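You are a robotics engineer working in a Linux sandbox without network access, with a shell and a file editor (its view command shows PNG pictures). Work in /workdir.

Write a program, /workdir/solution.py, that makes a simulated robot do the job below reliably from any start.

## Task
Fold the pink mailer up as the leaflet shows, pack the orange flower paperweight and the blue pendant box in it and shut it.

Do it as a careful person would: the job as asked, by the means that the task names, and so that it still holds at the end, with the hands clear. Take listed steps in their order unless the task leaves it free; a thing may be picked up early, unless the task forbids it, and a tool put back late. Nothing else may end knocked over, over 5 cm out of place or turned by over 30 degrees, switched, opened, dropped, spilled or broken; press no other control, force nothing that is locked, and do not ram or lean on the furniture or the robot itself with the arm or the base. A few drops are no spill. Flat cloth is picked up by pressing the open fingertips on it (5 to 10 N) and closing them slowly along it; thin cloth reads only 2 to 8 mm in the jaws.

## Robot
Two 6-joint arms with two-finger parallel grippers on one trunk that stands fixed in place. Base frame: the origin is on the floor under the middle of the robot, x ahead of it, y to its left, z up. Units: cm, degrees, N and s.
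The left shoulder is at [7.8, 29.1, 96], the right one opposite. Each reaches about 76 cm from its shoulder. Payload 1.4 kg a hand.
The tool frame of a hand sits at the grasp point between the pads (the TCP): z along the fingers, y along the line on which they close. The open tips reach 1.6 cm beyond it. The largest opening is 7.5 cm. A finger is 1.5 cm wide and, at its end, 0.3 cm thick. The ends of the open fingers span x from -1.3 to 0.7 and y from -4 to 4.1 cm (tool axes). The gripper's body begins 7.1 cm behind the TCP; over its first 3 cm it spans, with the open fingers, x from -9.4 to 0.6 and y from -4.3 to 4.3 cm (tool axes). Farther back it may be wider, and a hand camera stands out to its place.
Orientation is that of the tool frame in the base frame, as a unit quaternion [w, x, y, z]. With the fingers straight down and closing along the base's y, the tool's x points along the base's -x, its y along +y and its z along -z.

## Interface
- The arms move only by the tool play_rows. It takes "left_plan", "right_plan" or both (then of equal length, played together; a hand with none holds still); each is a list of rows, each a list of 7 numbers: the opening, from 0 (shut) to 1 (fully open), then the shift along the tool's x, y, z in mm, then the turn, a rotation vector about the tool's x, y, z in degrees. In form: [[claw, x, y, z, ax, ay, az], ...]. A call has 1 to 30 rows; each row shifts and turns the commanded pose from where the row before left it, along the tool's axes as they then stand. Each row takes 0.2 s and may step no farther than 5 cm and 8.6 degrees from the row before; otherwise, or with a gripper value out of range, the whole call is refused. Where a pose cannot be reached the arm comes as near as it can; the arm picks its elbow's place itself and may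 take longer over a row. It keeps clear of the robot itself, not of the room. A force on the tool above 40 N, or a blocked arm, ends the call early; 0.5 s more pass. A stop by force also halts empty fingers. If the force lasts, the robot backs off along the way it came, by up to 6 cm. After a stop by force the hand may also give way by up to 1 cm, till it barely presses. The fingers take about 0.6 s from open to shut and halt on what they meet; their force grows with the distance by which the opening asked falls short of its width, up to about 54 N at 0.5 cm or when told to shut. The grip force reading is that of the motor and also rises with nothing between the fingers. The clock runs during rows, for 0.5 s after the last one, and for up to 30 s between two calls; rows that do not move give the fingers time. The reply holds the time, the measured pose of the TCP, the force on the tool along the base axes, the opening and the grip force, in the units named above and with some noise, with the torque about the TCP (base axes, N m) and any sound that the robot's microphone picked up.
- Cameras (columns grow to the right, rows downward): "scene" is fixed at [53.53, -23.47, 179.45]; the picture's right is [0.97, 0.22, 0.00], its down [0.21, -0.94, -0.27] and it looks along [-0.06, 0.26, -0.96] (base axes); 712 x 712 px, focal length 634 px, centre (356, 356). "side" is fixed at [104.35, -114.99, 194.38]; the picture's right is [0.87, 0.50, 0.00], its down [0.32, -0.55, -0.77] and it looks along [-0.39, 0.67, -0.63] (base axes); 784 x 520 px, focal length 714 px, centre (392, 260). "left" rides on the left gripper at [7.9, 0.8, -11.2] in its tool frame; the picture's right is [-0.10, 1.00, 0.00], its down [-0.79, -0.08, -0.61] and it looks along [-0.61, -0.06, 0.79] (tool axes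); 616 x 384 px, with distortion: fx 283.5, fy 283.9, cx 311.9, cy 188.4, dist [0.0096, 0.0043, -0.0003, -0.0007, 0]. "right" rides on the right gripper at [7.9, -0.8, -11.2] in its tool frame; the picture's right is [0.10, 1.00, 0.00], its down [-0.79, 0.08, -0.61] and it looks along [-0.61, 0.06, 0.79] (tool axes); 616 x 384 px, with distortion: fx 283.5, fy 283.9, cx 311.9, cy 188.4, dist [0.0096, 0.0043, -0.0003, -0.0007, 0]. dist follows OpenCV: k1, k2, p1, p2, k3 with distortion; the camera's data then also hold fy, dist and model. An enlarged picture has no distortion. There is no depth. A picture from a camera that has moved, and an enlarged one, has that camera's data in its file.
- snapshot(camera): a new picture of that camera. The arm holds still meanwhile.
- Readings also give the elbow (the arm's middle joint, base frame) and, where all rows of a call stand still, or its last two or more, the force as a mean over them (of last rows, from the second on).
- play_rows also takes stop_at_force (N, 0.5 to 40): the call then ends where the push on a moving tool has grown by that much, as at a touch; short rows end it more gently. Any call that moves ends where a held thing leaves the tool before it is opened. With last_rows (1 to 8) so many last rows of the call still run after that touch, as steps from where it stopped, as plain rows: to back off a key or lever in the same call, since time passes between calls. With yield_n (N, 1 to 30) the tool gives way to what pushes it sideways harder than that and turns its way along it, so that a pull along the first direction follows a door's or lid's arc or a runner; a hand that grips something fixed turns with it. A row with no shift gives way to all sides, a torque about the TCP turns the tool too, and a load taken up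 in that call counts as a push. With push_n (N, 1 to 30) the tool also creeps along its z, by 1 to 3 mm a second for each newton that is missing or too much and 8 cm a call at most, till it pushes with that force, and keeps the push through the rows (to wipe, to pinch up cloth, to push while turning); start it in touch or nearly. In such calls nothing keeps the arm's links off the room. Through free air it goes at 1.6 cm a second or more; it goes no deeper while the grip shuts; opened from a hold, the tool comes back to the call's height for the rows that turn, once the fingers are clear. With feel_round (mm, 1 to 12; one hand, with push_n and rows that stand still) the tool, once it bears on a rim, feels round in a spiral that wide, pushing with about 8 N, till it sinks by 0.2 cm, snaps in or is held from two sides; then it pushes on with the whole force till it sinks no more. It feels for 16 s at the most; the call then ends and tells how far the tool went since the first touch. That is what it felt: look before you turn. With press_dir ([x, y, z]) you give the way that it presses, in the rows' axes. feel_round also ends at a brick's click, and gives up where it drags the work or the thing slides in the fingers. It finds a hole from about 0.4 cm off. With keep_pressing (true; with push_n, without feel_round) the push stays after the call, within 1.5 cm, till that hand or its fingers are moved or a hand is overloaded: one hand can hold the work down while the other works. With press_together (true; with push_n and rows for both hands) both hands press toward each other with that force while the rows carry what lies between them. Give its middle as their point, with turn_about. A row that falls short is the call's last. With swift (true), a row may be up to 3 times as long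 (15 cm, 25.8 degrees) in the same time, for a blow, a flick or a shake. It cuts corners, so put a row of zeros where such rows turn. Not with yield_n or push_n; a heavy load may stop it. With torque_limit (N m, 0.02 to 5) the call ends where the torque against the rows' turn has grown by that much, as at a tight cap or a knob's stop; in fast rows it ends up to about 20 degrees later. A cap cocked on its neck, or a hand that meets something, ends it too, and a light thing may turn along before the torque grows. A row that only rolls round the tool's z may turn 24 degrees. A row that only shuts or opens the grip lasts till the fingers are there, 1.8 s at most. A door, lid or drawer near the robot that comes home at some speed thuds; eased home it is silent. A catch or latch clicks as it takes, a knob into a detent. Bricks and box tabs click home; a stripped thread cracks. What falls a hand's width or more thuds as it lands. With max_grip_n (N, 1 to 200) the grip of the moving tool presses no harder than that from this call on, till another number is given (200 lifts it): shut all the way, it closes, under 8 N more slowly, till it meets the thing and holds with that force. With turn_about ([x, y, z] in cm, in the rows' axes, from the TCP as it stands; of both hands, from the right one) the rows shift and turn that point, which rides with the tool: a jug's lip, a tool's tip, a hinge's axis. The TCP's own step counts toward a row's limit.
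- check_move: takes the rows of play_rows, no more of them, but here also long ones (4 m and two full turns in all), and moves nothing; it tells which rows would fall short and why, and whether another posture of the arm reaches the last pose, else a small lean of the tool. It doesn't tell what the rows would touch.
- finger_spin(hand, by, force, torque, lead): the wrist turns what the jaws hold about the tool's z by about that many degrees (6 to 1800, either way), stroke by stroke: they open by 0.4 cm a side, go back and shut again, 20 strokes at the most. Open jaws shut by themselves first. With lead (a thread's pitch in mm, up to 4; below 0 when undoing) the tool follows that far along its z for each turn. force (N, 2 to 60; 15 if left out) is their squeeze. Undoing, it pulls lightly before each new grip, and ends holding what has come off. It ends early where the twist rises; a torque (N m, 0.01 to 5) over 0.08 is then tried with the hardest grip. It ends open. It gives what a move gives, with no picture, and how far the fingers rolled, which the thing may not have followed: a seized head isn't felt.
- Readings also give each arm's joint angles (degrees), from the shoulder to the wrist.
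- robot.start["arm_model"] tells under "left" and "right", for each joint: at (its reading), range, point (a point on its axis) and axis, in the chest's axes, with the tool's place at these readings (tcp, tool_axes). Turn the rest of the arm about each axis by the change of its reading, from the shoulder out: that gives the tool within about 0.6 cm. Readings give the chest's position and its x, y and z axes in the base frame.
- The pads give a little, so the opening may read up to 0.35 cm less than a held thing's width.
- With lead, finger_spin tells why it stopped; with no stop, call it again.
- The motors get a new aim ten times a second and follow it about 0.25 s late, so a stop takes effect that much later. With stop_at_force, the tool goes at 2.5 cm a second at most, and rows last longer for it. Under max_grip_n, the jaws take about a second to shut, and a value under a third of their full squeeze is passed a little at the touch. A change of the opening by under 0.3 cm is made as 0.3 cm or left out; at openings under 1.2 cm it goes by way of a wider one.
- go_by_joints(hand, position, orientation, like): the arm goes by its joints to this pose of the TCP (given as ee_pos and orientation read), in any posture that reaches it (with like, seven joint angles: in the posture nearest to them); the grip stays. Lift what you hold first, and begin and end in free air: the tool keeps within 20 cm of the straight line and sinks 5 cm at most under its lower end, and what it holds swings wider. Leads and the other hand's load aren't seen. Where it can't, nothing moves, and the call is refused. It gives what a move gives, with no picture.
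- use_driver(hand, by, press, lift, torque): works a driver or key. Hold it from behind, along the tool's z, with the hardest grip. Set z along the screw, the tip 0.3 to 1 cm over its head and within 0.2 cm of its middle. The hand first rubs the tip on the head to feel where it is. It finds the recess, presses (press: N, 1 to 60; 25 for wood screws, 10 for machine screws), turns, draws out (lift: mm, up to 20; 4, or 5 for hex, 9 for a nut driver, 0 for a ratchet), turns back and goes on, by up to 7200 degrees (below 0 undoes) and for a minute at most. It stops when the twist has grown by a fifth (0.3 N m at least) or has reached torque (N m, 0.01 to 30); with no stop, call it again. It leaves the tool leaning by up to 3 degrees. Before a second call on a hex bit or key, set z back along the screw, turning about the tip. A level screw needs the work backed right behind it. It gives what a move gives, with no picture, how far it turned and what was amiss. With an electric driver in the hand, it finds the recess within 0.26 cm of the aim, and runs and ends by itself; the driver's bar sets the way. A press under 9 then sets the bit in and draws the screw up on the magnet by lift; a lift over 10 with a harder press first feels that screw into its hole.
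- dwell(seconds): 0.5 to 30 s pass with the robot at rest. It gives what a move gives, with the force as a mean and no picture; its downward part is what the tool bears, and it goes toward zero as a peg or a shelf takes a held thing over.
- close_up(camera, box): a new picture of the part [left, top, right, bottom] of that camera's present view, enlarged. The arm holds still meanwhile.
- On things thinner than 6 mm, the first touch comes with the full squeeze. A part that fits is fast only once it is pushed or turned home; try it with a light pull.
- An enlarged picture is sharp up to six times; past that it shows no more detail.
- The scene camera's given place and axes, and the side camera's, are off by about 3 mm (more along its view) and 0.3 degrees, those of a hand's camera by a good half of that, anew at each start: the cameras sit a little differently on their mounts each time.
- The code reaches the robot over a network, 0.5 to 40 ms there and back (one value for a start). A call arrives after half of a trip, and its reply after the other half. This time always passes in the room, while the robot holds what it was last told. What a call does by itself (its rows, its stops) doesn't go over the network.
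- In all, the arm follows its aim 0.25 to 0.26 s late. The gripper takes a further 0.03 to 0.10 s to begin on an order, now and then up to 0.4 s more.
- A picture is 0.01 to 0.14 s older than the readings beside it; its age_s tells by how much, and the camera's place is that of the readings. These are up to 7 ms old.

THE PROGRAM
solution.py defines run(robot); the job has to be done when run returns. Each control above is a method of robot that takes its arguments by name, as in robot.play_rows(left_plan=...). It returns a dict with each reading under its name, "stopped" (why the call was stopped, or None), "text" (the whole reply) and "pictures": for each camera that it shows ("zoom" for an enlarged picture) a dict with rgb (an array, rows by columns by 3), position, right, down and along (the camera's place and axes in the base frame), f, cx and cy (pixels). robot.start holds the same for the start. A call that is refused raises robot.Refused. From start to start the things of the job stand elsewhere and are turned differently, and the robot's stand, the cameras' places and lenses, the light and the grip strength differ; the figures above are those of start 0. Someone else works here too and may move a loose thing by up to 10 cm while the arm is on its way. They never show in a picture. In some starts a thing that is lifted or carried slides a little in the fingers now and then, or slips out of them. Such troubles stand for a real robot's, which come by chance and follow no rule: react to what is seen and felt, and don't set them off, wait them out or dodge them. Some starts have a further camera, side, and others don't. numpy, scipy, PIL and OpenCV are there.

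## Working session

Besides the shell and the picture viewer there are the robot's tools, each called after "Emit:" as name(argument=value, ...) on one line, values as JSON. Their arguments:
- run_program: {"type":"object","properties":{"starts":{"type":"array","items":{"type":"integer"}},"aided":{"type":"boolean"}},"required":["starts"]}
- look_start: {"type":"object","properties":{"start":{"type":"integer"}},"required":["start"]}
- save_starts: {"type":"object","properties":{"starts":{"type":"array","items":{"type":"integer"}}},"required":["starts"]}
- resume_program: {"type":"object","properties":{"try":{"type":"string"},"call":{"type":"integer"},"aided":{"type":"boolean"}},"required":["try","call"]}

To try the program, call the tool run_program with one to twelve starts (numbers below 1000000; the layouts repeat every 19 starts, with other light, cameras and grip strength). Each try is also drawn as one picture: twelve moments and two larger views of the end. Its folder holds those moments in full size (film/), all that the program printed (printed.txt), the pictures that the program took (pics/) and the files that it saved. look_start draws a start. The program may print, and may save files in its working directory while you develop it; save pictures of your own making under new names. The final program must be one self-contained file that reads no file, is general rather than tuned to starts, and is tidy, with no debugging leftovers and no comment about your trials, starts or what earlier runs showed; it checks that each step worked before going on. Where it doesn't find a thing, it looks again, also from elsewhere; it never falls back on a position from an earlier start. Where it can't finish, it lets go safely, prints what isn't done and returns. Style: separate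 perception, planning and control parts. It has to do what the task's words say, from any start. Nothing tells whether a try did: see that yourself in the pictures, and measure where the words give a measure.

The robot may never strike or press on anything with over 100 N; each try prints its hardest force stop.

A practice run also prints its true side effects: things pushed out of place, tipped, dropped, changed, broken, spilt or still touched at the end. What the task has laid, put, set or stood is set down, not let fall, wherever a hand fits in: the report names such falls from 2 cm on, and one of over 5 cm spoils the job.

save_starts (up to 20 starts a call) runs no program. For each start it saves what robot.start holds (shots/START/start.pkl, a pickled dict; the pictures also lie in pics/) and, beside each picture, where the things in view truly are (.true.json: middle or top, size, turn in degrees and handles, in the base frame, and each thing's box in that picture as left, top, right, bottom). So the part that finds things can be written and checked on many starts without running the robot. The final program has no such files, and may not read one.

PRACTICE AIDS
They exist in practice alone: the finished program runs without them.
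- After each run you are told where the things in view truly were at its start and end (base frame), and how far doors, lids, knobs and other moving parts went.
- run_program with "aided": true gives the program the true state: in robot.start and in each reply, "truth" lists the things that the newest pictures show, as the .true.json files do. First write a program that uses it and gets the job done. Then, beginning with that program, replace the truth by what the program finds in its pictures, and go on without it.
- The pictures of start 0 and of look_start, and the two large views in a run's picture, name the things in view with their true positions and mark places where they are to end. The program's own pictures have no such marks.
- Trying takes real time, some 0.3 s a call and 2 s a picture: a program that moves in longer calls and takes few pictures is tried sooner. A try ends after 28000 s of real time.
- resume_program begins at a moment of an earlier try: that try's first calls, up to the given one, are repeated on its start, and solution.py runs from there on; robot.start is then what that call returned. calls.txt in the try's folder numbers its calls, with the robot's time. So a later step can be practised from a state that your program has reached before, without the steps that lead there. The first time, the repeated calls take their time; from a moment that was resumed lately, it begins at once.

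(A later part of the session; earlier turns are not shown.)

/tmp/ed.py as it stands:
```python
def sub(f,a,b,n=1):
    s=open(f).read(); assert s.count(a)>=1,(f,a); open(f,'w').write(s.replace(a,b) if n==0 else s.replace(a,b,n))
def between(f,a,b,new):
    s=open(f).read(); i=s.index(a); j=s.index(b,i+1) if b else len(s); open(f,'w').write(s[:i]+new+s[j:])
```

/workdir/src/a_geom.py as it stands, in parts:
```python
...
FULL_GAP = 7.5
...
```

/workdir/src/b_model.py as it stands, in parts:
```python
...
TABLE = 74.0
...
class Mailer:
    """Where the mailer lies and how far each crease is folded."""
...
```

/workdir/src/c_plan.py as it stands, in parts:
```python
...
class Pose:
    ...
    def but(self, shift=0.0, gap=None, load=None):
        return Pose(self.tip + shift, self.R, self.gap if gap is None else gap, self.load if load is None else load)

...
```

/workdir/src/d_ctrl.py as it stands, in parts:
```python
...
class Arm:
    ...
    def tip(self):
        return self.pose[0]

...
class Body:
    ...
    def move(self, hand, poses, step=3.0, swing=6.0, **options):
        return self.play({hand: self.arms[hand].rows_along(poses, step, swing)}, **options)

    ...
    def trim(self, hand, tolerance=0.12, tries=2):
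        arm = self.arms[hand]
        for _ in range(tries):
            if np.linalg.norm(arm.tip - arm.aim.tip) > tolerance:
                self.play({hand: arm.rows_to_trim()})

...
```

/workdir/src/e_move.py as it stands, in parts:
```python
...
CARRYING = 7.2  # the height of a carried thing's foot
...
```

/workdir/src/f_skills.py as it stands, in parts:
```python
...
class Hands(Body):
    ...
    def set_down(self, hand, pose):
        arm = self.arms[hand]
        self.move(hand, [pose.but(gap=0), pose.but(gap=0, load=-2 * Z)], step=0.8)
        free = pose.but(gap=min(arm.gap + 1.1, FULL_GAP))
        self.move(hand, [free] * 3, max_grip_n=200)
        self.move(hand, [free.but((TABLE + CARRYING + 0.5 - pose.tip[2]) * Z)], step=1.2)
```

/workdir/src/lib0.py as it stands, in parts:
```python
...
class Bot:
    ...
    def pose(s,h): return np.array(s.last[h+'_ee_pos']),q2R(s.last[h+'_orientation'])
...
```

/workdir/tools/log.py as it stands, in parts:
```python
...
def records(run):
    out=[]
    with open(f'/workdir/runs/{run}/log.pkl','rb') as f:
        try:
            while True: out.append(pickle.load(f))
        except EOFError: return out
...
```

```bash
cd /workdir && ./py 400 <<'EOF'
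from lib import *
from log import records
np.set_printoptions(precision=1,suppress=True,linewidth=200)
for run in sorted(os.listdir('/workdir/runs')):
    if run[:3] not in('097','104','106','107') or not os.path.exists(f'/workdir/runs/{run}/log.pkl'): continue
    R=records(run)
    for i,r in enumerate(R):
        if 'set_down' in r['chain'] and 'set_down' not in R[i-1]['chain']:
            h='left' if 'left_plan' in r['kw'] else 'right'; a=r['arms'][h]; m=Mailer(r['place'][:2],r['place'][2])
            t=(a['tip']-m.origin)@m.axes
            if abs(t[0])>8 or a['gap']<4.6: continue
            A=m.axes.T@a['R']
            print(run[:3],run[9:],r['n'],h[0],t,'lag',(a['aim']-a['tip'])@m.axes,'x',A[:,0],'z',np.round(A[:,2],2).tolist(),'f',-a['force']@m.axes,-R[i+2]['arms'][h]['force']@m.axes,'g %.2f %.2f'%(a['gap'],R[i+2]['arms'][h]['gap']))
EOF
```

```text
097 57 549 r [-2.6  0.5  1.3] lag [-0.3  0.3 -0.1] x [ 0.  -0.7 -0.7] z [0.01, 0.68, -0.74] f [ 1.4 -0.8 -5.1] [-1.9 -0.   3.9] g 4.91 6.02
097 58 598 r [-2.7  0.5  1.1] lag [-0.2  0.3  0.2] x [ 0.  -0.8 -0.6] z [0.01, 0.62, -0.78] f [-0.6 -0.7 -4.5] [-1.3  0.5  3. ] g 4.88 5.96
097 59 576 l [-3.3  0.1  0.9] lag [0.4 0.6 0.3] x [-0.  -0.8 -0.6] z [-0.01, 0.61, -0.79] f [ 0.2  1.7 -9.2] [0.2 1.5 3.6] g 4.88 5.98
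097 61 543 l [-3.3  0.3  1. ] lag [0.4 0.5 0.3] x [-0.  -0.8 -0.6] z [-0.01, 0.61, -0.79] f [-0.  -0.2 -8.5] [1. 1. 5.] g 4.90 5.98
097 63 597 l [-3.4  0.1  1.1] lag [0.5 0.6 0.1] x [-0.  -0.8 -0.6] z [-0.01, 0.61, -0.79] f [-0.7  0.5 -6.7] [-0.1  0.8  3.4] g 4.90 6.00
097 67 656 r [-2.7  0.4  1.2] lag [-0.2  0.3  0. ] x [ 0.  -0.8 -0.6] z [0.01, 0.57, -0.82] f [ 0.7 -2.4 -5.3] [-1.   0.3  3.1] g 4.89 5.98
097 69 618 r [-2.5  0.4  1.2] lag [-0.4  0.3 -0. ] x [ 0.  -0.8 -0.6] z [0.01, 0.6, -0.8] f [-0.1 -0.2 -4.9] [-1.3  0.3  4.1] g 4.90 5.98
097 72 578 l [-3.3  0.1  1. ] lag [0.4 0.6 0.2] x [-0.  -0.8 -0.6] z [-0.02, 0.55, -0.83] f [ 1.   0.4 -7.6] [ 0.1 -0.1  3.5] g 4.89 5.99
097 75 613 r [-2.6  0.   1. ] lag [-0.3  0.7  0.2] x [ 0.  -0.8 -0.6] z [0.01, 0.62, -0.79] f [-8.5  6.4 -5.3] [-1.2  0.9  3.1] g 4.91 6.01
104 88 616 r [-2.7  0.2  1.2] lag [-0.2  0.5 -0. ] x [ 0.  -0.8 -0.6] z [0.0, 0.59, -0.81] f [-3.3  1.2 -5.1] [-0.4 -0.   3.8] g 4.88 5.97
104 89 618 l [-3.1 -1.4  2.1] lag [ 0.2 -0.4 -0.2] x [ 0.  -0.9 -0.4] z [-0.0, 0.45, -0.9] f [ 1.7 -0.9 -6.9] [1.5 0.  4. ] g 4.88 5.98
104 91 599 l [-3.3  0.1  1. ] lag [0.4 0.7 0.2] x [-0.  -0.8 -0.6] z [-0.02, 0.56, -0.83] f [ 0.2 -1.6 -6.5] [-0.   0.6  4. ] g 4.87 5.96
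104 92 652 l [-3.5 -2.6  1.1] lag [0.6 0.8 0.4] x [-0.  -0.9 -0.4] z [-0.02, 0.37, -0.93] f [ 1.5  0.7 -6.6] [ 0.7 -0.3  3.8] g 4.90 5.98
104 93 580 r [-2.6  0.5  1.2] lag [-0.3  0.2  0. ] x [ 0.  -0.8 -0.6] z [0.01, 0.62, -0.78] f [ 1.  -1.1 -5.4] [0.3 1.7 4. ] g 4.87 5.97
104 94 649 r [-2.4  0.3  1.2] lag [-0.5  0.4  0.1] x [ 0.  -0.7 -0.7] z [0.01, 0.67, -0.74] f [-3.4 -0.6 -4.7] [-0.6  0.2  3.1] g 4.88 5.97
104 95 610 r [-2.6  0.3  1.3] lag [-0.3  0.5 -0. ] x [ 0.  -0.7 -0.7] z [0.01, 0.68, -0.73] f [ 3.7 -1.4 -5.1] [-0.6  0.7  4.3] g 4.90 5.98
104 96 560 r [-2.5  0.5  1. ] lag [-0.4  0.2  0.2] x [ 0.  -0.7 -0.7] z [0.01, 0.67, -0.74] f [ 3.8 -2.6 -5.4] [-1.1  1.   4. ] g 4.88 6.00
104 97 599 l [-3.1  0.1  1.1] lag [0.2 0.6 0. ] x [-0.  -0.8 -0.6] z [-0.01, 0.55, -0.83] f [ 0.2  0.8 -7.1] [0.5 0.7 4.6] g 4.88 5.97
104 98 555 r [-2.3  0.2  1. ] lag [-0.6  0.6  0.3] x [ 0.  -0.8 -0.6] z [0.01, 0.62, -0.79] f [-1.   1.  -4.1] [0.2 0.3 3.7] g 4.92 6.01
104 99 678 l [-3.1  0.3  0.9] lag [ 0.2  0.4 -0. ] x [ 0.  -0.8 -0.6] z [-0.01, 0.58, -0.81] f [ 0.4  0.5 -8.6] [0.7 0.9 4.3] g 4.86 5.97
106 100 573 l [-3.1 -1.8  1.5] lag [0.2 0.  0. ] x [ 0.  -0.9 -0.4] z [-0.01, 0.42, -0.91] f [ 0.7  0.1 -7. ] [ 1.2 -0.5  4.6] g 4.93 6.02
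106 102 614 r [-2.4  0.1  1. ] lag [-0.5  0.6  0.2] x [ 0.  -0.8 -0.6] z [0.0, 0.56, -0.83] f [ 1.4 -1.8 -4.3] [-0.7  0.6  3.8] g 4.90 6.00
106 103 643 l [-3.2 -2.3  0.9] lag [0.3 0.4 0.3] x [-0.  -0.9 -0.4] z [-0.01, 0.39, -0.92] f [-0.4 -1.3 -7.1] [0.4 1.7 3.3] g 4.90 5.98
106 104 548 r [-2.7  0.5  1.6] lag [-0.2  0.3  0.1] x [ 0.  -0.7 -0.7] z [0.0, 0.71, -0.7] f [ 2.8 -3.7 -5. ] [-1.6  1.2  2.8] g 4.88 5.98
106 105 668 r [-2.6  0.4  1.1] lag [-0.3  0.3  0.1] x [ 0.  -0.8 -0.6] z [0.01, 0.56, -0.83] f [ 0.6 -1.2 -4.3] [-1.9  0.4  3.3] g 4.88 5.98
106 106 548 l [-2.7  1.3  1.7] lag [-0.2 -0.6 -0.9] x [ 0.  -0.8 -0.6] z [0.0, 0.61, -0.79] f [-0.5  0.1 -7.9] [-1.   0.1  4. ] g 4.86 5.97
106 107 629 r [-2.6  0.7  1.4] lag [-0.3  0.1  0.2] x [ 0.  -0.7 -0.7] z [0.01, 0.71, -0.7] f [ 2.2 -3.1 -4.7] [-1.3  0.4  3.5] g 4.93 6.03
106 108 584 l [-3.  -2.   2.1] lag [ 0.1  0.2 -0.2] x [ 0.  -0.9 -0.4] z [-0.01, 0.44, -0.9] f [ 0.7  0.5 -7.2] [-1.5  0.3  2.7] g 4.89 5.98
106 109 745 r [-2.6 -1.9  1.9] lag [-0.3  0.2  0.1] x [-0.  -0.9 -0.5] z [0.01, 0.5, -0.87] f [-6.3  3.1 -6.9] [0.1 0.7 3.8] g 4.89 5.99
106 110 628 l [-3.6  0.1  1. ] lag [0.7 0.6 0.2] x [-0.  -0.8 -0.6] z [-0.02, 0.56, -0.83] f [-0.1  0.2 -5.2] [0.2 0.9 4. ] g 4.92 6.02
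106 111 678 r [-2.5  0.5  1.1] lag [-0.4  0.2  0.1] x [ 0.  -0.8 -0.6] z [0.01, 0.62, -0.78] f [-0.2  0.4 -5.4] [-1.2  1.5  3.3] g 4.89 5.99
107 112 655 l [-3.3  0.2  1. ] lag [0.4 0.5 0.2] x [-0.  -0.8 -0.6] z [-0.02, 0.55, -0.83] f [-1.1  0.4 -7.7] [ 0.4 -0.1  4.2] g 4.88 6.01
107 113 626 r [-2.6 -2.3  1.7] lag [-0.3  0.5 -0.1] x [ 0.  -0.9 -0.4] z [0.01, 0.44, -0.9] f [ 0.3 -0.1 -5.9] [-0.7  0.3  2.6] g 4.88 5.99
107 114 673 r [-2.6 -1.9  2.6] lag [-0.3  0.2 -0.7] x [ 0.  -0.8 -0.6] z [-0.0, 0.56, -0.83] f [ 1.8 -0.9 -4.5] [-0.3  0.   3.4] g 4.90 6.00
107 115 588 r [-2.6  0.6  1.1] lag [-0.3  0.2  0.1] x [ 0.  -0.8 -0.6] z [0.01, 0.62, -0.78] f [ 0.8 -1.7 -4.7] [-0.5 -0.3  3.4] g 4.89 5.99
107 116 617 l [-3.4  0.2  1. ] lag [0.5 0.5 0.2] x [-0.  -0.8 -0.6] z [-0.01, 0.62, -0.79] f [ 1.5 -1.  -5.8] [ 0.5 -1.   3.9] g 4.88 5.98
107 117 514 r [-2.5  0.5  1. ] lag [-0.4  0.3  0.3] x [ 0.  -0.7 -0.7] z [-0.0, 0.66, -0.75] f [ 3.6 -2.3 -5.4] [0.2 0.2 4. ] g 4.90 6.00
107 118 643 l [-3.5 -2.6  1.2] lag [0.6 0.8 0.3] x [-0.  -0.9 -0.4] z [-0.02, 0.37, -0.93] f [ 1.3 -1.2 -3. ] [0.8 0.4 5.3] g 4.92 5.71
107 119 576 l [-3.2 -2.5  1.6] lag [ 0.3  0.7 -0.1] x [-0.  -0.9 -0.4] z [-0.01, 0.41, -0.91] f [ 1.  -0.5 -5.6] [ 0.5 -0.5  3. ] g 4.88 6.01
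107 120 556 l [-3.5  0.2  1. ] lag [0.6 0.5 0.2] x [-0.  -0.8 -0.6] z [-0.02, 0.62, -0.79] f [-0.2  0.5 -6.5] [0.7 0.6 3.6] g 4.90 6.00
107 121 601 r [-2.7 -2.3  1.6] lag [-0.2  0.5 -0.1] x [ 0.  -0.9 -0.4] z [0.01, 0.44, -0.9] f [ 1.8 -3.  -6.4] [-0.1  0.8  3.6] g 4.88 5.98
107 122 597 l [-3.4 -2.4  0.9] lag [0.5 0.6 0.3] x [-0.  -0.9 -0.4] z [-0.02, 0.39, -0.92] f [-0.4  1.  -4.6] [-1.2  1.1  4.1] g 4.90 5.46
107 123 536 l [-3.2 -2.5  1. ] lag [0.3 0.7 0.2] x [-0.  -0.9 -0.4] z [-0.01, 0.39, -0.92] f [ 1.9  0.7 -6.6] [-0.3  0.4  4.9] g 4.88 5.68
```

```bash
cd /workdir && ./py 400 <<'EOF'
from lib import *
from log import records
for run,a in (('107_start118',643),('107_start122',597),('107_start123',536)):
    for r in records(run):
        if a<=r['n']<a+22: x=r['arms']['left']; print(run,r['n'],r['chain'][-2:],'gap',x['gap'],'aim',round(x['agap'],2),'grip',x['grip'],r['kw'],r['text'])
EOF
grep -n "^64[3-9]" runs/107_start118/calls.txt | cut -c1-300
```

```text
107_start118 643 ['carry', 'set_down'] gap 4.92 aim 0 grip 8.8 {'left_plan': 10} []
107_start118 644 ['carry', 'set_down'] gap 5.71 aim 6.02 grip 0.0 {'left_plan': 3, 'max_grip_n': 200} []
107_start118 645 ['carry', 'set_down'] gap 5.71 aim 6.02 grip 0.0 {'left_plan': 6} []
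107_start118 646 ['rest', 'travel'] gap 5.74 aim 7.5 grip 0.0 {'left_plan': 14} []
107_start118 654 ['travel'] gap 5.76 aim 7.5 grip 0.1 {'left_plan': 11} []
107_start118 656 ['rest', 'travel'] gap 7.49 aim 7.5 grip 0.1 {'left_plan': 12} []
107_start118 657 ['travel'] gap 7.49 aim 7.5 grip 0.1 {'right_plan': 22} []
107_start118 659 ['rest', 'travel'] gap 7.49 aim 7.5 grip 0.1 {'right_plan': 21} []
107_start118 661 ['travel'] gap 7.49 aim 7.5 grip 0.0 {'left_plan': 21} []
107_start118 663 ['rest', 'travel'] gap 7.49 aim 7.5 grip 0.0 {'left_plan': 21} []
107_start118 664 ['travel'] gap 7.49 aim 7.5 grip 0.0 {'right_plan': 15} []
107_start122 597 ['carry', 'set_down'] gap 4.9 aim 0 grip 13.3 {'left_plan': 10} []
107_start122 598 ['carry', 'set_down'] gap 5.46 aim 6.0 grip 0.1 {'left_plan': 3, 'max_grip_n': 200} []
107_start122 599 ['carry', 'set_down'] gap 5.46 aim 6.0 grip 0.1 {'left_plan': 6} []
107_start122 600 ['rest', 'travel'] gap 5.49 aim 7.5 grip 0.0 {'left_plan': 12} []
107_start122 608 ['travel'] gap 5.56 aim 7.5 grip 0.0 {'left_plan': 12} []
107_start122 610 ['rest', 'travel'] gap 5.56 aim 7.5 grip 0.0 {'left_plan': 13} []
107_start122 611 ['travel'] gap 5.56 aim 7.5 grip 0.2 {'right_plan': 19} []
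107_start122 613 ['rest', 'travel'] gap 5.56 aim 7.5 grip 0.1 {'right_plan': 20} []
107_start122 615 ['travel'] gap 7.46 aim 7.5 grip 0.1 {'left_plan': 18} []
107_start122 617 ['rest', 'travel'] gap 7.46 aim 7.5 grip 0.0 {'left_plan': 18} []
107_start122 618 ['travel'] gap 7.46 aim 7.5 grip 0.1 {'right_plan': 21} []
107_start123 536 ['carry', 'set_down'] gap 4.88 aim 0 grip 14.0 {'left_plan': 10} []
107_start123 537 ['carry', 'set_down'] gap 5.68 aim 5.98 grip 0.1 {'left_plan': 3, 'max_grip_n': 200} []
107_start123 538 ['carry', 'set_down'] gap 5.68 aim 5.98 grip 0.1 {'left_plan': 6} []
107_start123 539 ['rest', 'travel'] gap 5.71 aim 7.5 grip 0.0 {'left_plan': 13} []
107_start123 547 ['travel'] gap 5.75 aim 7.5 grip 0.1 {'left_plan': 14} []
107_start123 549 ['rest', 'travel'] gap 5.77 aim 7.5 grip 0.0 {'left_plan': 15} []
107_start123 550 ['travel'] gap 7.47 aim 7.5 grip 0.0 {'right_plan': 21} ['the right forearm leant on something, up to 12 N', 'heard: thud, thud']
107_start123 552 ['rest', 'travel'] gap 7.47 aim 7.5 grip 0.0 {'right_plan': 22} []
107_start123 554 ['travel'] gap 7.47 aim 7.5 grip 0.0 {'left_plan': 21} []
107_start123 556 ['rest', 'travel'] gap 7.47 aim 7.5 grip 0.1 {'left_plan': 21} []
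107_start123 557 ['travel'] gap 7.47 aim 7.5 grip 0.0 {'right_plan': 15} []
643:643 1205.7 s play_rows
644:644 1206.8 s play_rows
645:645 1208.6 s play_rows
646:646 1216.8 s play_rows
647:647 1216.8 s close_up
648:648 1217.0 s snapshot
649:649 1217.3 s close_up
```

```bash
cd /workdir && ./py 60 <<'EOF'
from ed import *
between('f_skills','    def set_down(self, hand, pose):','step=1.2)','''    def set_down(self, hand, pose):
        arm = self.arms[hand]
        self.move(hand, [pose.but(2.5 * Z, gap=0)] * 2, step=1.2)
        self.trim(hand, 0.2, 1)
        self.move(hand, [pose.but(-0.45 * Z, gap=0)] * 2, step=0.6)
        for gap in arm.gap + np.array([1.1, 0.35]):  # jaws that open against the walls would lift the tray
            free = pose.but(gap=min(gap, FULL_GAP))
            self.move(hand, [free] * 3, max_grip_n=200)
            if arm.gap > free.gap - 0.15:
                break
        self.move(hand, [free.but((TABLE + CARRYING + 0.5 - pose.tip[2]) * Z)], step=1.2)''')
EOF
tail -18 src/f_skills.py; cat tools/ed.py; sed -n '/STAGE fold in the lid/,$p' runs/107_start114/printed.txt | grep -v '^$' | sed -E 's/ (R|L)(FE|BE|OW|WT|IW)=[-0-9]+//g' | cut -c1-260 | head -70
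```

```text
                if holds():
                    self.travel(plan.others, hand, high.but(gap=0), plan.cargo)
                    self.trim(hand, 0.2, 1)
                if holds():
                    return self.set_down(hand, low)
        raise Stuck(f"the {plan.item.name} " + ("can't be set down" if holds() else "slipped out"))

    def set_down(self, hand, pose):
        arm = self.arms[hand]
        self.move(hand, [pose.but(2.5 * Z, gap=0)] * 2, step=1.2)
        self.trim(hand, 0.2, 1)
        self.move(hand, [pose.but(-0.45 * Z, gap=0)] * 2, step=0.6)
        for gap in arm.gap + np.array([1.1, 0.35]):  # jaws that open against the walls would lift the tray
            free = pose.but(gap=min(gap, FULL_GAP))
            self.move(hand, [free] * 3, max_grip_n=200)
            if arm.gap > free.gap - 0.15:
                break
        self.move(hand, [free.but((TABLE + CARRYING + 0.5 - pose.tip[2]) * Z)], step=1.2)step=1.2)
def _p(f): return f if '/' in f or '.' in f else f'/workdir/src/{f}.py'
def sub(f,a,b,n=1):
    f=_p(f); s=open(f).read(); assert s.count(a)>=1,(f,a); open(f,'w').write(s.replace(a,b) if n==0 else s.replace(a,b,n))
def between(f,a,b,new):
    f=_p(f); s=open(f).read(); i=s.index(a); j=s.index(b,i+1) if b else len(s); open(f,'w').write(s[:i]+new+s[j:])
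STAGE fold in the lid's wings
STEP bend the left lid wing call 682
  plan left 16
   in_place [ 0.    0.01 -0.06] 0.95 131
LOOK [ 42.36  13.71 -80.08] FW=91 BW=90 L=6 RLW=2 LLW=63 cpu 3.1
TRUE [ 42.3  13.3 -80. ] FW=90 BW=89 L=7 RLW=3 LLW=63 | err [ 0.06  0.41 -0.08]
MARK 706  stage 7 t 0 real 2177
STEP fold in the left lid wing call 706
  plan left 7
   in_place [ 0.02  0.   -0.18] 0.93 154
LOOK [ 42.31  13.63 -79.43] FW=91 BW=90 L=7 RLW=2 LLW=91 cpu 3.5
TRUE [ 42.2  13.2 -80. ] FW=90 BW=90 L=7 RLW=3 LLW=91 | err [0.11 0.43 0.57]
MARK 730  stage 7 t 0 real 2270
STEP bend the right lid wing call 730
  plan right 21
   in_place [ 0.    0.03 -0.14] 0.92 159
LOOK [ 42.03  13.5  -80.25] FW=91 BW=90 L=7 TF=-1 RLW=63 LLW=88 cpu 3.2
TRUE [ 42.   13.1 -81. ] FW=90 BW=90 L=7 RLW=62 LLW=87 | err [0.03 0.4  0.75]
MARK 754  stage 7 t 0 real 2375
STEP fold in the right lid wing call 754
  plan right 18
   in_place [ 0.    0.01 -0.16] 0.87 146
LOOK [ 41.92  13.41 -80.64] FW=91 BW=90 L=8 TF=-1 RLW=93 LLW=88 cpu 2.9
TRUE [ 41.8  13.  -81. ] FW=90 BW=90 L=8 RLW=90 LLW=87 | err [0.12 0.41 0.36]
MARK 779  stage 7 t 0 real 2469
STAGE tuck the lid in
STEP bend the tuck flap call 779
   find_place [  45.83   28.45 -139.5 ] cpu 32.6
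  move to [  45.83   28.45 -139.5 ]
   plan_move (array([  43.87,   20.93, -110.07]), 'right', np.float64(11.0), [array([-3.  , -5.09,  3.3 ])]) cpu 1.8
   in_place [-0.    0.01 -0.01] 0.85 116
LOOK [  43.92   20.91 -110.34] FW=91 BW=90 L=7 TF=-1 RLW=91 LLW=88 cpu 1.1
TRUE [  43.9   20.5 -111. ] FW=91 BW=90 L=8 RLW=90 LLW=87 | err [0.02 0.41 0.66]
MARK 792  stage 8 t 0 real 2548
   plan_move (array([  44.56,   23.43, -120.06]), 'right', np.float64(9.9), [array([-3.  , -5.08,  3.3 ])]) cpu 2.8
   in_place [-1.77  0.38 -1.07] 0.13 170
Trying to bend the tuck flap: the mailer isn't where it was
LOOK [ 37.55  22.92 -88.33] FW=91 BW=95 L=8 TF=107 RLW=89 LLW=120 cpu 3.5
TRUE [ 37.5  22.5 -89. ] FW=90 BW=91 L=18 RLW=90 LLW=87 | err [0.05 0.42 0.67] BW=3 L=-10 TF=107 LLW=33
MARK 801  stage 8 t 0 real 2576
STEP tip the lid call 801
   find_place [ 39.52  28.88 -63.43] cpu 28.1
  move to [ 39.52  28.88 -63.43]
   plan_move (array([ 38.53,  25.9 , -75.88]), 'left', np.float64(120.6), [array([-3.  , -5.08,  3.3 ])]) cpu 3.1
   find_place [ 39.52  28.88 -63.43] cpu 28.2
  move to [ 39.52  28.88 -63.43]
   plan_move (array([ 38.53,  25.9 , -75.88]), 'left', np.float64(120.6), [array([-3.  , -5.08,  3.3 ])]) cpu 3.0
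  plan left 97
   in_place [ 0.01 -0.03 -0.08] 0.87 102
LOOK [ 38.33  23.21 -85.5 ] FW=91 BW=92 L=36 RLW=90 LLW=89 cpu 6.5
TRUE [ 38.2  22.8 -86. ] FW=91 BW=91 L=37 RLW=90 LLW=88 | err [0.13 0.41 0.5 ]
MARK 822  stage 8 t 0 real 2730
STEP tip the lid again call 822
  plan left 60
   in_place [-0.01 -0.01 -0.11] 0.92 91
LOOK [ 39.51  23.33 -80.38] FW=92 BW=92 L=37 RLW=90 LLW=90 cpu 5.5
TRUE [ 39.5  22.9 -81. ] FW=91 BW=91 L=38 RLW=90 LLW=88 | err [0.01 0.43 0.62]
MARK 840  stage 8 t 0 real 2788
STEP shut the lid call 840
  plan left 2
   in_place [-0.   -0.01  0.  ] 0.92 74
TEXT 848 ['stopped in row 3 (left hand): the held thing left the tool; the commanded pose is now the measured one']
TEXT 851 ['stopped in row 2 (left hand): the held thing left the tool; the commanded pose is now the measured one']
LOOK [ 40.48  23.55 -77.19] FW=92 BW=91 L=87 TF=121 RLW=66 LLW=88 cpu 6.4
TRUE [ 40.4  23.1 -78. ] FW=90 BW=91 L=54 TF=-39 RLW=90 LLW=89 | err [0.08 0.45 0.81] L=33 TF=161 RLW=-25
MARK 872  stage 8 t 0 real 2881
STEP press the lid home call 872
  plan left 0
   in_place [ 0.01 -0.04 -0.01] 0.88 53
LOOK [ 42.46  23.92 -73.53] FW=91 BW=92 L=55 TF=127 RLW=91 LLW=92 cpu 6.5
```

```bash
cd /workdir && cat src/e_order.py; sed -n '/^def holding_tray/,$p' src/e_steps.py
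```

```text
# ============================================================================ planning: what comes next, and where

FLAT_PLACE, TRAY_PLACE, LID_PLACE = (38, 12, -78), (43, 14, -82), (44, 12, -80)  # where the arms reach well
TIPPED = {LID: 34, TUCK: 84}
FRONT_EARS, BACK_EARS = ("left front ear", "right front ear"), ("left back ear", "right back ear")
WINGS = ("left lid wing", "right lid wing")
SHUT = {LID: 91, TUCK: 88, **dict.fromkeys(WINGS, 90)}
SPLAYED = dict.fromkeys(FRONT_EARS, -40)  # by the side flaps, when the front wall is folded far over
RAISED, WELL_RAISED = 10, 21  # the folds from which a fingertip fits under a panel's edge, barely and with ease


class Step:
    """One thing to do to the mailer: its planner, the skill that carries the plan out, and the folds that it should leave."""

    def __init__(self, name, planner, skill, folds, place):
        self.name, self.planner, self.skill, self.folds, self.place = name, planner, skill, folds, place


def find_place(scene, planner, favourite, elsewhere):
    """A free place for the mailer, near a favourite one, at which a step is easy; else the least hard one."""
    places = favourite + np.array([(x, y, yaw) for x in range(-14, 9, 2) for y in range(-36, 16, 3) for yaw in range(-48, 49, 8)])
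    room = scene.room_for(places)
    rank = np.linalg.norm((places - favourite) * [1, 0.5, 0.35], axis=1) + beyond(-room, -4, 1.2) + np.where(room < 0.6, np.inf, 0)
    rank[stride(places, scene.mailer.place) < 5 * elsewhere] = np.inf
    best, least, chance = scene.mailer.place, np.inf, np.random.default_rng(0)
    for count in range(130):
        if least < (EASY + min(count, 10) if count < 50 else FAIR):
            break
        if count % 65 < 25 and np.isfinite(rank.min()):
            place = places[rank.argmin()]
            rank += 8 * np.exp(-(stride(places, place) / 4.5) ** 2)
            rank[(places == place).all(1)] = np.inf
        else:
            nearby = best + chance.normal(0, [1.5, 2, 7], (40, 3))
            place = nearby[np.minimum(scene.room_for(nearby), 0.4).argmax()]
        cost = planner(scene.having(scene.mailer.put(place))).cost + 50 * max(-scene.room_for(place), 0)
        if cost < least:
            best, least = place, cost
    return best


def lift_step(panel, roll):
    return Step(f"raise the edge of the {panel}", lambda scene: plan_lift_edge(scene, panel, roll), "lift_edge", {panel: 16}, FLAT_PLACE)


def front_wall_step(folds, tries):
    name, lift = "fold up the front wall", lift_step(FRONT, 42)
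    if folds[FRONT] < (WELL_RAISED if tries[lift.name] < min(2 + tries[name], 5) else RAISED):
        return lift
    if folds[FRONT] < 83:
        return Step(name, lambda scene: plan_front_wall(scene, 157 + 3 * min(tries[name], 2)), "sweep", {FRONT: 92, **SPLAYED}, FLAT_PLACE)
    return None


def plan_back_ear_lift(scene):
    """Raises the edge of that ear by which the back wall is easier to fold up."""
    plans = []
    for ear in BACK_EARS:
        plans.append(plan_lift_edge(scene, ear, 36))
        plans[-1].cost = max(plans[-1].cost, plan_back_wall(scene.having(scene.mailer.folded({ear: 16})), ear).cost)
    return cheapest(plans)


def back_wall_step(folds, tries, enough=38):
    name, ears = "fold up the back wall", [ear for ear in BACK_EARS if folds[ear] < 55]
    if folds[BACK] > (enough if tries[name] < 3 else 28) or not ears:
        return None
    ear = max(ears, key=folds.get)
    if folds[ear] < RAISED and folds[BACK] < 14:
        return Step("raise the edge of a back ear", plan_back_ear_lift, "lift_edge", dict.fromkeys(BACK_EARS, 8), FLAT_PLACE)
    return Step(name, lambda scene: plan_back_wall(scene, ear), "turn_by_ear", {BACK: 44, ear: 27}, FLAT_PLACE)


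def ear_step(folds, tries):
    for side in SIDE:
        if sum(folds[panel] for panel in side_flap(side)) < RAISED:
            return lift_step(side + " inner wall", 40)
    if tries["fold up the back wall"] < 2 and (step := back_wall_step(folds, tries, 30)):
        return step
    for ear in FRONT_EARS + BACK_EARS[::-1]:
        if folds[ear] < 76:
            name = "fold in the " + ear
            return Step(name, lambda scene: plan_ear(scene, ear, 152 + 4 * min(tries[name], 2)), "sweep", {ear: 89}, TRAY_PLACE)
    return None


def side_step(folds, tries, locked):
    for side in ("right", "left"):
        name, (outer, top, inner) = f"roll in the {side} side", side_flap(side)
        if folds[outer] + folds[top] + folds[inner] < RAISED:
            return lift_step(inner, 40)
        if folds[outer] < 75 or side not in locked and (tries[name] < 2 or folds[top] + folds[inner] < 160):
            return Step(name, lambda scene: plan_side(scene, side), "fold_side", {BACK: 90, **dict(zip(side_flap(side), ROLLED))}, TRAY_PLACE)
    return None


def wing_step(folds, tries, enough=80):
    for wing in WINGS:
        name = "fold in the " + wing
        if folds[wing] < 45:
            return Step("bend the " + wing, lambda scene: plan_turn_wing(scene, wing, 108), "turn_flap", {wing: 62}, LID_PLACE)
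        if folds[wing] < (enough if tries[name] < 3 else 70):
            return Step(name, lambda scene: plan_squeeze_wing(scene, wing), "squeeze_flap", {wing: 90}, LID_PLACE)
    return None


def plan_tip_lid(scene):
    """The mailer is hard to move once its lid is tipped, so its place has to do for shutting too."""
    plan = plan_squeeze_tuck_flap(scene, 62)
    plan.cost = max(plan.cost, plan_shut(scene.having(scene.mailer.folded(TIPPED))).cost)
    return plan


def tuck_flap_step(folds):
    wings = {wing: folds[wing] for wing in WINGS}
    if folds[TUCK] < 35:
        return Step("bend the tuck flap", lambda scene: plan_turn_tuck_flap(scene, 90), "turn_flap", {TUCK: 49, **wings}, LID_PLACE)
    if folds[TUCK] < 66:
        return Step("fold in the tuck flap", plan_squeeze_tuck_flap, "squeeze_flap", {TUCK: 78, **wings}, LID_PLACE)
    return Step("tip the lid", plan_tip_lid, "squeeze_flap", {**TIPPED, **wings}, LID_PLACE)


def lid_step(folds, tries):
    if folds[LID] < 20:
        return wing_step(folds, tries, 78) or tuck_flap_step(folds)
    if folds[LID] < 60 and folds[TUCK] < 70 and tries["tip the lid again"] <= tries["shut the lid"]:
        return Step("tip the lid again", plan_tip_lid, "squeeze_flap", {**TIPPED, LID: max(folds[LID], TIPPED[LID])}, None)
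    if folds[LID] < 83:
        return Step("shut the lid", plan_shut, "shut_lid", SHUT, None)
    for flap in (TUCK, *WINGS):
        if folds[flap] < (60 if flap == TUCK else 35):
            raise Stuck(f"the {flap} sticks out")
    return Step("press the lid home", plan_shut, "shut_lid", SHUT, None) if folds[LID] < 88.5 else None
def holding_tray(mailer, hand, states):
    """The holds by which a hand keeps the finished tray in place."""
    s = outward(hand)
    return pinching(mailer, FRONT, [(s * u, -8.2) for u in (3, -3, 5.5)], states) + pinching_side(mailer, hand, states)


def plan_turn(scene, hand, panel, spot, leans, top):
    """The jaws pinch a standing flap and turn it about its crease."""
    mailer = scene.mailer
    axes = mailer.frames()[panel][1]
    attitudes = swung(with_jaws(axes[:, 2], -axes @ PANELS[panel][2]), axes[:, 2], leans)
    point, touching = mailer.on(panel, *spot), (panel,)
    stations = [Station(lambda R: point - 4.5 * R[..., 2], whichever, 3.5, touching=touching), Station(point, whichever, 3.5, touching=touching, steady=50)]
    angles = fold_angles(mailer.folds[panel], top, 19)[1:]
    lid = mailer.folds[LID] - 5 * (panel == TUCK)  # keeps the flap off the helping hand
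    for state in [mailer.folded({LID: lid, panel: angle}) for angle in angles]:
        stations.append(Station(state.on(panel, *spot), upright(150), CARD, state, touching, steady=50, turned=state.frames()[panel][1] @ axes.T))
    plan = plan_with_help(scene, hand, stations, holding_tray(mailer, OTHER[hand], [station.mailer for station in stations[2:]]), attitudes)
    plan.panel, plan.angles = panel, angles
    return plan


def plan_turn_wing(scene, wing, top):
    s = outward(wing)
    return plan_turn(scene, wing.split()[0], wing, (s * (WING_U + 2.7), 16.3), s * np.arange(45, 81, 5), top)


def plan_turn_tuck_flap(scene, top):
    return cheapest(plan_turn(scene, hand, TUCK, (outward(hand) * 4.5, TUCK_V + 2.3), -outward(hand) * np.arange(0, 91, 10), top) for hand in SIDE)


def astride_lid(mailer, flap, stroke):
    """Stations at which one finger is behind the lid and the other before it, on a flap.

    The stroke lists (u, v, the lid's fold, the flap's fold, the fingers' room before and behind the lid, their push).
    """
    stations = []
    for u, v, lid, fold, ahead, behind, push in stroke:
        state, turned = mailer.folded({LID: lid, flap: fold}), turn(mailer.way(1, 0), lid - mailer.folds[LID])
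        stations.append(Station(state.on(LID, u, v, (ahead - behind) / 2), upright(70), ahead + behind, state, (flap, LID, TUCK), push, 50, turned))
    return stations


def along_lid(mailer, leans):
    axes = mailer.frames()[LID][1]
    return swung(with_jaws(axes[:, 2], -axes[:, 1]), axes[:, 2], leans)


def plan_squeeze_wing(scene, wing):
    """The jaws wipe a half folded wing toward the lid and shut on both."""
    mailer, s, hand = scene.mailer, outward(wing), wing.split()[0]
    inward, start = mailer.way(-s, 0), mailer.folds[wing]
    stations = astride_lid(mailer, wing, [(s * u, v, mailer.folds[LID], fold, ahead, behind, force * inward) for u, v, fold, ahead, behind, force in (
        (13.5, 18.5, start, 2.4, 1.6, 0), (12.2, 16.3, start, 2.4, 1.6, 0), (8.4, 16.3, 90, 2.4, 1.1, 3), (6.6, 16.3, 122, 2.6, 0.6, 3.5),
        (5.1, 16.3, 135, 2.7, 0.4, 3), (5.1, 16.3, 150, 2.1, 0.15, 1), (5.1, 16.3, 90, 5.2, 2.3, 0), (11, 22, 90, 5.2, 2.3, 0))])
    attitudes = along_lid(mailer, s * np.arange(-55, -14, 5))
    leading = np.maximum(-attitudes[..., 2] @ inward, -(attitudes[..., 2] * cos(40) + attitudes[..., 0] * sin(40)) @ inward)
    plan = plan_with_help(scene, hand, stations, holding_tray(mailer, OTHER[hand], [stations[3].mailer]), attitudes[leading < 0.1])
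    plan.astride, plan.shut, plan.held = 4, 5, 5
    return plan


def plan_squeeze_tuck_flap(scene, tipped=None):
    """The jaws wipe the half folded tuck flap toward the lid and shut on both; then they may tip the lid forward."""
    mailer = scene.mailer
    lid = rest = mailer.folds[LID]
    along = -mailer.frames()[LID][1][:, 1]
    slanting = np.interp(mailer.folds[TUCK], (45, 70), (0.9, 2.3))  # keeps the finger from missing a steep flap's edge
    stroke = [(0, TUCK_V + above, lid, fold, ahead, behind, force * along) for above, fold, ahead, behind, force in (
        (5, mailer.folds[TUCK], slanting, 6 - slanting, 0), (1.8, 62, 2.3, 3.7, 2), (0.1, 92, 2.9, 3.1, 5), (-1, 110, 2.9, 2.8, 5),
        (-1.6, 118, 2.9, 1.2, 5), (-2.8, 130, 3.0, 0.6, 5), (-4, 136, 3.3, 0.3, 3), (-4, 136, 3.3, 0.2, 2))]
    if tipped:
        stroke += [(0, TUCK_V - 4, angle, 136, 3.3, 0.2, -3 * Z) for angle in np.linspace(lid, tipped, 5)[1:]]
        rest = max(SPRING_BACK * tipped, lid)
    held = len(stroke) - 1
    stroke += [(0, TUCK_V + above, rest, fold, ahead, behind, NO_LOAD) for above, fold, ahead, behind in (
        (-4, 136, 3.3, 0.2), (-3.3, 90, 5.4, 1.1), (2, 84, 5.4, 1.1))]
    stations, attitudes = astride_lid(mailer, TUCK, stroke), along_lid(mailer, range(-35, 36, 5))
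    plan = cheapest(plan_alone(scene, hand, stations, attitudes) for hand in SIDE)
    plan.astride, plan.shut, plan.held = 3, 7, held
    return plan


def plan_shut(scene):
    """One fingertip presses the lid down while the other keeps the tuck flap in, till that is behind the front wall."""
    mailer, across = scene.mailer, scene.mailer.way(1, 0)
    start, stations = mailer.folds[LID], []
    stroke = [(start, 0, 7.4, 5, 0), (start, 0, 7.4, 0, 0)]
    if start < 77:
        first = max(start, np.clip(max(start + 17, 128 - mailer.folds[TUCK]), 50, 60))  # by then the lid springs against the finger
        tucking = (0, 0, 7.4, 2), (0, 0, 5.5, 2), (0, 0, 4.3, 3), (0, 1, 3.3, 3), (64, 10, 3.4, 4), (77, 15, 3.6, 5)
        least_lean, least_gap = np.interp(first, (50, 64, 77), (0, 10, 15)), np.interp(first, (52, 77), (3.3, 3.6))
        stroke += [(max(angle, first + max(k - 1, 0)), max(lean, least_lean), max(gap, least_gap), 0, force) for k, (angle, lean, gap, force) in enumerate(tucking)]
    for angle, lean, gap, above, force in stroke + [(82, 5, 4.6, 0, 5), (90, -3, 4.7, 0, 6), (90, -3, 7.4, 4, 0)]:
        state, turned = mailer.folded({LID: max(angle, start)}), turn(across, lean)
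        place = state.on(LID, 0, TUCK_V - 3.7, -CARD / 2) + turned @ mailer.way(0, -gap / 2) + above * Z
        stations.append(Station(place, upright(70), gap, state, (LID, TUCK, FRONT), -force * Z, 50, turned))
    stations[-2] = stations[-2].straining(-13 * Z)
    attitudes = swung(with_jaws(mailer.way(0, 1), -Z), mailer.way(0, 1), range(-24, 25, 6))
    return cheapest(plan_alone(scene, hand, stations, attitudes) for hand in SIDE)
```

```bash
cd /workdir && sed -i 's/step=1.2)step=1.2)/step=1.2)/' src/f_skills.py && cat tools/why.py && sed -n '1,/^def plan_lift_edge/p' src/e_steps.py && python3 tools/log.py 107_start114 779 796 r | cut -c1-200
```

```text
"""explains plan costs: from why import *"""
from dry import *
NAMES=['upper']*4+['fore']*7+['wrist']*4+['palm']*11+['stalk']*3+['cam']+['fing%d'%i for i in range(15)]*2
_best=Course.best; LAST={}
def best(self,other=None,start=None):
    r=_best(self,other,start); LAST[id(r[1][0])]=(self,other,r); return r
Course.best=best
_init=Course.__init__
def init(self,scene,*a,**k): _init(self,scene,*a,**k); self.scene=scene
Course.__init__=init
def explain(course,other,r,least=4):
    sc,hand=course.scene,course.hand
    for k,(s,p,b) in enumerate(zip(course.stations,r[1],r[2])):
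        q,spare=inverse(hand,p.tip,p.R); sent=sc.misreadings[hand].reading(p.tip,p.R); sent=sent+give(hand,sent,s.strain); near=np.minimum(.12*FROM_TIP,1)
        R={'reach/j%d'%(1+np.minimum(q-JOINT_RANGE[:,0],JOINT_RANGE[:,1]-q).argmin()):(spare-7)/5,'sentj%d'%(1+np.minimum(sent-JOINT_RANGE[:,0],JOINT_RANGE[:,1]-sent).argmin()):(to_limits(sent)-3)/2,'trunk':trunk_clearance(b[0]),'senttrunk':trunk_clearance(b[1])+.5}
        for n,blk in sc.things.items():
            g=blk.distance(b[0])-RADII-near; g=np.where(FROM_TIP<8,9,g) if n in s.touching else g; R[n+':'+NAMES[g.argmin()]]=g.min()
        for n,d in {'table':b[0][:,2]-TABLE,**(s.mailer or sc.mailer).distances(b[0])}.items():
            d=np.where(FROM_TIP<7,9,d) if n in s.touching else d; g=np.where(FROM_TIP<(2 if s.touching else 0),9,(d-RADII)/np.maximum(near,.3)-.6); R[n+':'+NAMES[g.argmin()]]=g.min()
        if other is not None and not s.alone: R['arms']=arm_clearance(b,other).min()
        like=float(s.liking(p.R[None])[0]); worst=sorted(R.items(),key=lambda x:x[1])[:2]
        if like+sum(tightness(v) for _,v in worst)>least: print(f'    {hand[0]}{k} like {like:.0f}',*[f'{n}={v:.1f}' for n,v in worst if v<1.5])
def why(p,least=4):
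    print('  cost',round(p.cost),p.hand)
    for poses in (p.poses,p.hold_poses):
        if poses: c=LAST[id(poses[0])]; print('   ',c[0].hand,round(c[2][0])); explain(*c,least)
def bare(place,folds): return Scene(Mailer(place[:2],place[2],folds),{},Block((-200,-200,-99),(200,200,199)))
F0={FRONT:90,'left front ear':-30,'right front ear':-30,'left back ear':15}
F1={**F0,BACK:42,'left back ear':27,'left inner wall':20,'right inner wall':20}
EARS={f'{s} {e} ear':90 for s in SIDE for e in('front','back')}
F2={**F1,**EARS}
F3={**F2,BACK:90,**dict(zip(side_flap('right'),ROLLED))}
F4={**F3,**dict(zip(side_flap('left'),ROLLED))}


# ============================================================================ planning: ways to touch and hold

FRONT, BACK, LID, TUCK = "front wall", "back wall", "lid", "tuck flap"
RIGID = 1000  # how steady a hand has to be that has hold of card
BOTH_FINGERS, FLARE = np.r_[FINGER_BALLS, FINGER_BALLS * [1, -1, 1, 1]], 30


def angle_between(a, b):
    return np.degrees(np.arccos(np.clip((a * b).sum(-1), -1, 1)))


def beyond(x, limit, width):
    return (np.maximum(x - limit, 0) / width) ** 2


def rise(R, way):
    """The angle by which a hand, from its tips to its wrist, runs along a way."""
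    return 90 - angle_between(-R[..., 2], way)


def wedge(R, way):
    """The same for whichever of the fingers' two edges runs along it less: the straight one, or the one that flares."""
    return np.minimum(rise(R, way), 90 - angle_between(-R[..., 2] * cos(FLARE) - R[..., 0] * sin(FLARE), way) + 4)


def whichever(R):
    return np.zeros(len(R))


def upright(width):
    return lambda R: (angle_between(-R[..., 2], Z) / width) ** 2


def with_jaws(closing, pointing):
    """Both attitudes in which the jaws close along one way and point along another."""
    return np.array([np.c_[np.cross(y, pointing), y, pointing] for y in (closing, -closing)])


def swung(attitudes, axis, angles):
    return (turn(axis, np.array(angles))[:, None] @ attitudes).reshape(-1, 3, 3)


PRESS_GAP, PINCH_GAP = 5.0, 3.4
LEVEL_JAWS = swung(swung(FINGERS_DOWN, Y, range(-56, 57, 8)), Z, range(0, 360, 15))


def on_face(point, normal, gap=0.0):
    return lambda R: point + normal * (gap + tip_reach(R, normal))[..., None]


def outward(panel):
    """+1 for a panel of the right side, -1 for one of the left."""
    return 1 if panel.startswith("right") else -1


def side_flap(side):
    return side + " outer wall", side + " wall top", side + " inner wall"


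def pushing(mailer, panel, u, v, also=()):
    """The station at which shut fingertips push on a panel's outer face."""
    origin, axes = mailer.frames()[panel]
    point, normal, sides = mailer.on(panel, u, v), -axes[:, 2], PANEL_SIDES[panel]

    def stand_off(R):
        local = (point + BOTH_FINGERS[:, :3] @ transpose(R) - origin) @ axes
        beside = np.maximum((local[..., :2] @ sides[:, :2].T + sides[:, 2]).max(-1), 0)
        bulge = BOTH_FINGERS[:, 3] ** 2 - beside**2
        return np.maximum(tip_reach(R, normal), np.where(bulge > 0, np.sqrt(np.abs(bulge)) + local[..., 2], -9).max(-1))

    def liking(R):
        return ((stand_off(R) - tip_reach(R, normal)) / 0.9) ** 2 + beyond(-rise(R, normal), -8, 25) + upright(55)(R)

    place = lambda R: point + normal * (CARD / 2 + stand_off(R))[..., None]
    return Station(place, liking, mailer=mailer, touching=(panel, *also))


def round_the_edge(first, panel):
    """Stations that lead from beyond a panel's free edge to behind it."""
    axes = first.mailer.frames()[panel][1]
    behind, past = -1.1 * axes[:, 2], 2.5 * axes @ PANELS[panel][2]
    station = lambda shift, back, touching: Station(
        lambda R: first.place(R) + shift - back * R[..., 2], first.liking, mailer=first.mailer, touching=touching, steady=20, attitudes=first.attitudes)
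    return [station(behind + past, 3, ()), station(behind + past, 0, ()), station(behind, 0, (panel,))]


def under_the_edge(mailer, panel, spots, liking, attitudes=None):
    """Stations that slide shut fingertips under a raised edge, clear of the table, on which they would jam."""
    return [Station(on_face(mailer.at(u, v), Z, height), liking, touching=(panel,), steady=20, attitudes=attitudes)
            for (u, v), height in zip(spots, (2.5, 0.5, 0.5))]


class Hold:
    """A way for the helping hand to keep the mailer in place: it presses with a force, or pinches."""

    def __init__(self, stations, attitudes=None, press=3.0, pinch=0.0, thickness=CARD):
        self.stations, self.attitudes, self.press, self.pinch, self.thickness = stations, attitudes, press, pinch, thickness


def pressing_base(mailer, spots, states, front=-HALF_DEPTH):
    """The holds that press on the base, behind a line, with both tips of the open jaws, so that it can't turn either."""
    holds = []
    for u, v in spots:
        fits = lambda R, v=v: beyond(np.abs(R[..., 1] @ mailer.way(0, PRESS_GAP / 2)), v - front, 0.15)
        above = Station(on_face(mailer.at(u, v, 2.5), Z, CARD), lambda R, fits=fits: upright(38)(R) + fits(R), PRESS_GAP, touching=("base",))
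        down = [Station(on_face(mailer.at(u, v), Z, CARD), upright(38 * len(states)), PRESS_GAP, state, ("base",), steady=30) for state in states]
        holds.append(Hold([above, *down], mailer.axes @ LEVEL_JAWS, press=19))
    return holds


def pinching(mailer, panel, spots, states, press=3.0):
    normal, pointing = mailer.facing(panel), -mailer.frames()[panel][1] @ PANELS[panel][2]
    attitudes = swung(with_jaws(normal, pointing), normal, range(-60, 61, 10))
    holds, touching = [], (panel,)
    for spot in spots:
        point = mailer.on(panel, *spot)
        stations = [Station(point - 4.5 * pointing, upright(30), PINCH_GAP, mailer),
                    Station(point, whichever, PINCH_GAP, mailer, touching, steady=30)]
        stations += [Station(point, whichever, CARD, state, touching, steady=30) for state in states]
        holds.append(Hold(stations, attitudes, press, pinch=25))
    return holds


def holding_blank(mailer, s, states):
    """The holds that keep the blank down from its right (+1) or left side, once the front wall stands."""
    return pressing_base(mailer, [(s * u, 0) for u in (1, 4)], states) + pinching(mailer, FRONT, [(s * u, -8.2) for u in (3, 5.5, -3)], states, 9)


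def pinching_side(mailer, side, states):
    """The holds that pinch a finished side wall from above."""
    across, touching, holds = mailer.way(1, 0), (*side_flap(side), side + " front ear", side + " back ear"), []
    attitudes = swung(with_jaws(across, -Z), across, range(-30, 61, 5))
    for v in (-1.5, 1):
        point = mailer.at(outward(side) * 8.45, v, 3.2)
        stations = [Station(point + 4.5 * Z, upright(40), PINCH_GAP + 0.5, mailer),
                    Station(point, whichever, PINCH_GAP + 0.5, mailer, touching, steady=30)]
        stations += [Station(point, whichever, 1, state, touching, steady=30) for state in states]
        holds.append(Hold(stations, attitudes, press=8, pinch=15, thickness=1))
    return holds


class Plan:
    """The poses of the working hand for one step, and of the helping hand if there is one."""

    def __init__(self, cost, hand, poses, hold=None, hold_poses=None):
        self.cost, self.hand, self.poses, self.hold, self.hold_poses = cost, hand, poses, hold, hold_poses


RESTING = {hand: arm_balls(hand, REST, 0) for hand in SIDE}


def plan_alone(scene, hand, stations, attitudes=None):
    cost, poses, _ = Course(scene, hand, stations, attitudes).best(RESTING[OTHER[hand]], REST)
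    return Plan(cost, hand, poses)


def plan_with_help(scene, hand, stations, holds, attitudes=None):
    work = Course(scene, hand, stations, attitudes)
    cost, poses, free = work.best()
    plans = [Plan(cost + 300, hand, poses)]
    push = max((station.strain[:3] * [1, 1, 0] for station in stations), key=np.linalg.norm)
    for rank, hold in enumerate(holds):
        if cost + rank + 3 < min(cheapest(plans).cost, RISKY):
            *first, last = hold.stations
            pressing = [last.straining(force - hold.press * Z * (not last.load.any())) for force in (0 * push, -push)]
            helper = Course(scene, OTHER[hand], first + pressing, hold.attitudes)
            balls = helper.best(free[::max(1, len(free) // 4)], REST)[2]
            work_cost, poses, balls = work.best(balls[-2:], REST)
            hold_cost, hold_poses, _ = helper.best(balls, REST)
            plans.append(Plan(work_cost + hold_cost + rank, hand, poses, hold, hold_poses[:-1]))
    return cheapest(plans)


def cheapest(plans):
    return min(plans, key=lambda plan: plan.cost)


# ============================================================================ planning: the steps

SPRING_BACK = 0.6  # the share of a fold that stays
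STRADDLE_GAP, STRADDLE_PRESS = 7.4, 25
PROPPED = 85  # the back wall's angle at which its ear fits under a side wall's top, and its wing is clear of it
SNUG = 89  # the one at which the ear lies quite level
CREASED, ROLLED = (52, 55, 36), (90, 80, 100)  # the folds of a side flap
TABLE_FRICTION = 0.3
FREE_EDGES = {FRONT: [(3, -10.37), (-3, -10.37)], "inner wall": [(19.88, -2.4), (19.88, 2.4)], "back ear": [(13.22, 7.3)]}


def plan_lift_edge(scene, panel, roll):
780 approach>travel
782 enter>trim |R -3.0,-4.6,8.3 lag 0.0,-0.4,-0.5 ld 0,0,0 f -0,-1,-3 g 3.45/0
783 shift>enter |R -2.7,-5.2,3.5 lag -0.3,0.2,-0.2 ld 0,0,0 f -0,-1,-3 g 3.45/0
784 enter>trim |R -2.6,-5.4,2.8 lag -0.4,0.3,0.5 ld 0,0,0 f -7,7,-2 g 3.45/0
785 pinch>set_jaws |R -2.9,-5.0,3.1 lag -0.1,-0.0,0.2 ld 0,0,0 f -6,6,-1 g 0.28/22
786 shift |R -12.1,0.1,3.8 lag -0.1,0.1,-0.5 ld 0,0,0 f -9,8,-2 g 0.28/22
787 shift>let_go |R -12.2,0.3,3.9 lag -0.1,-0.1,-0.6 ld 0,0,0 f -9,8,-2 g 3.37/0
788 shift>let_go |R -11.7,0.0,7.7 lag 0.2,-0.2,0.0 ld 0,0,0 f 8,-7,1 g 3.37/0
789 rest>travel
793 approach>travel
795 rest>travel
```

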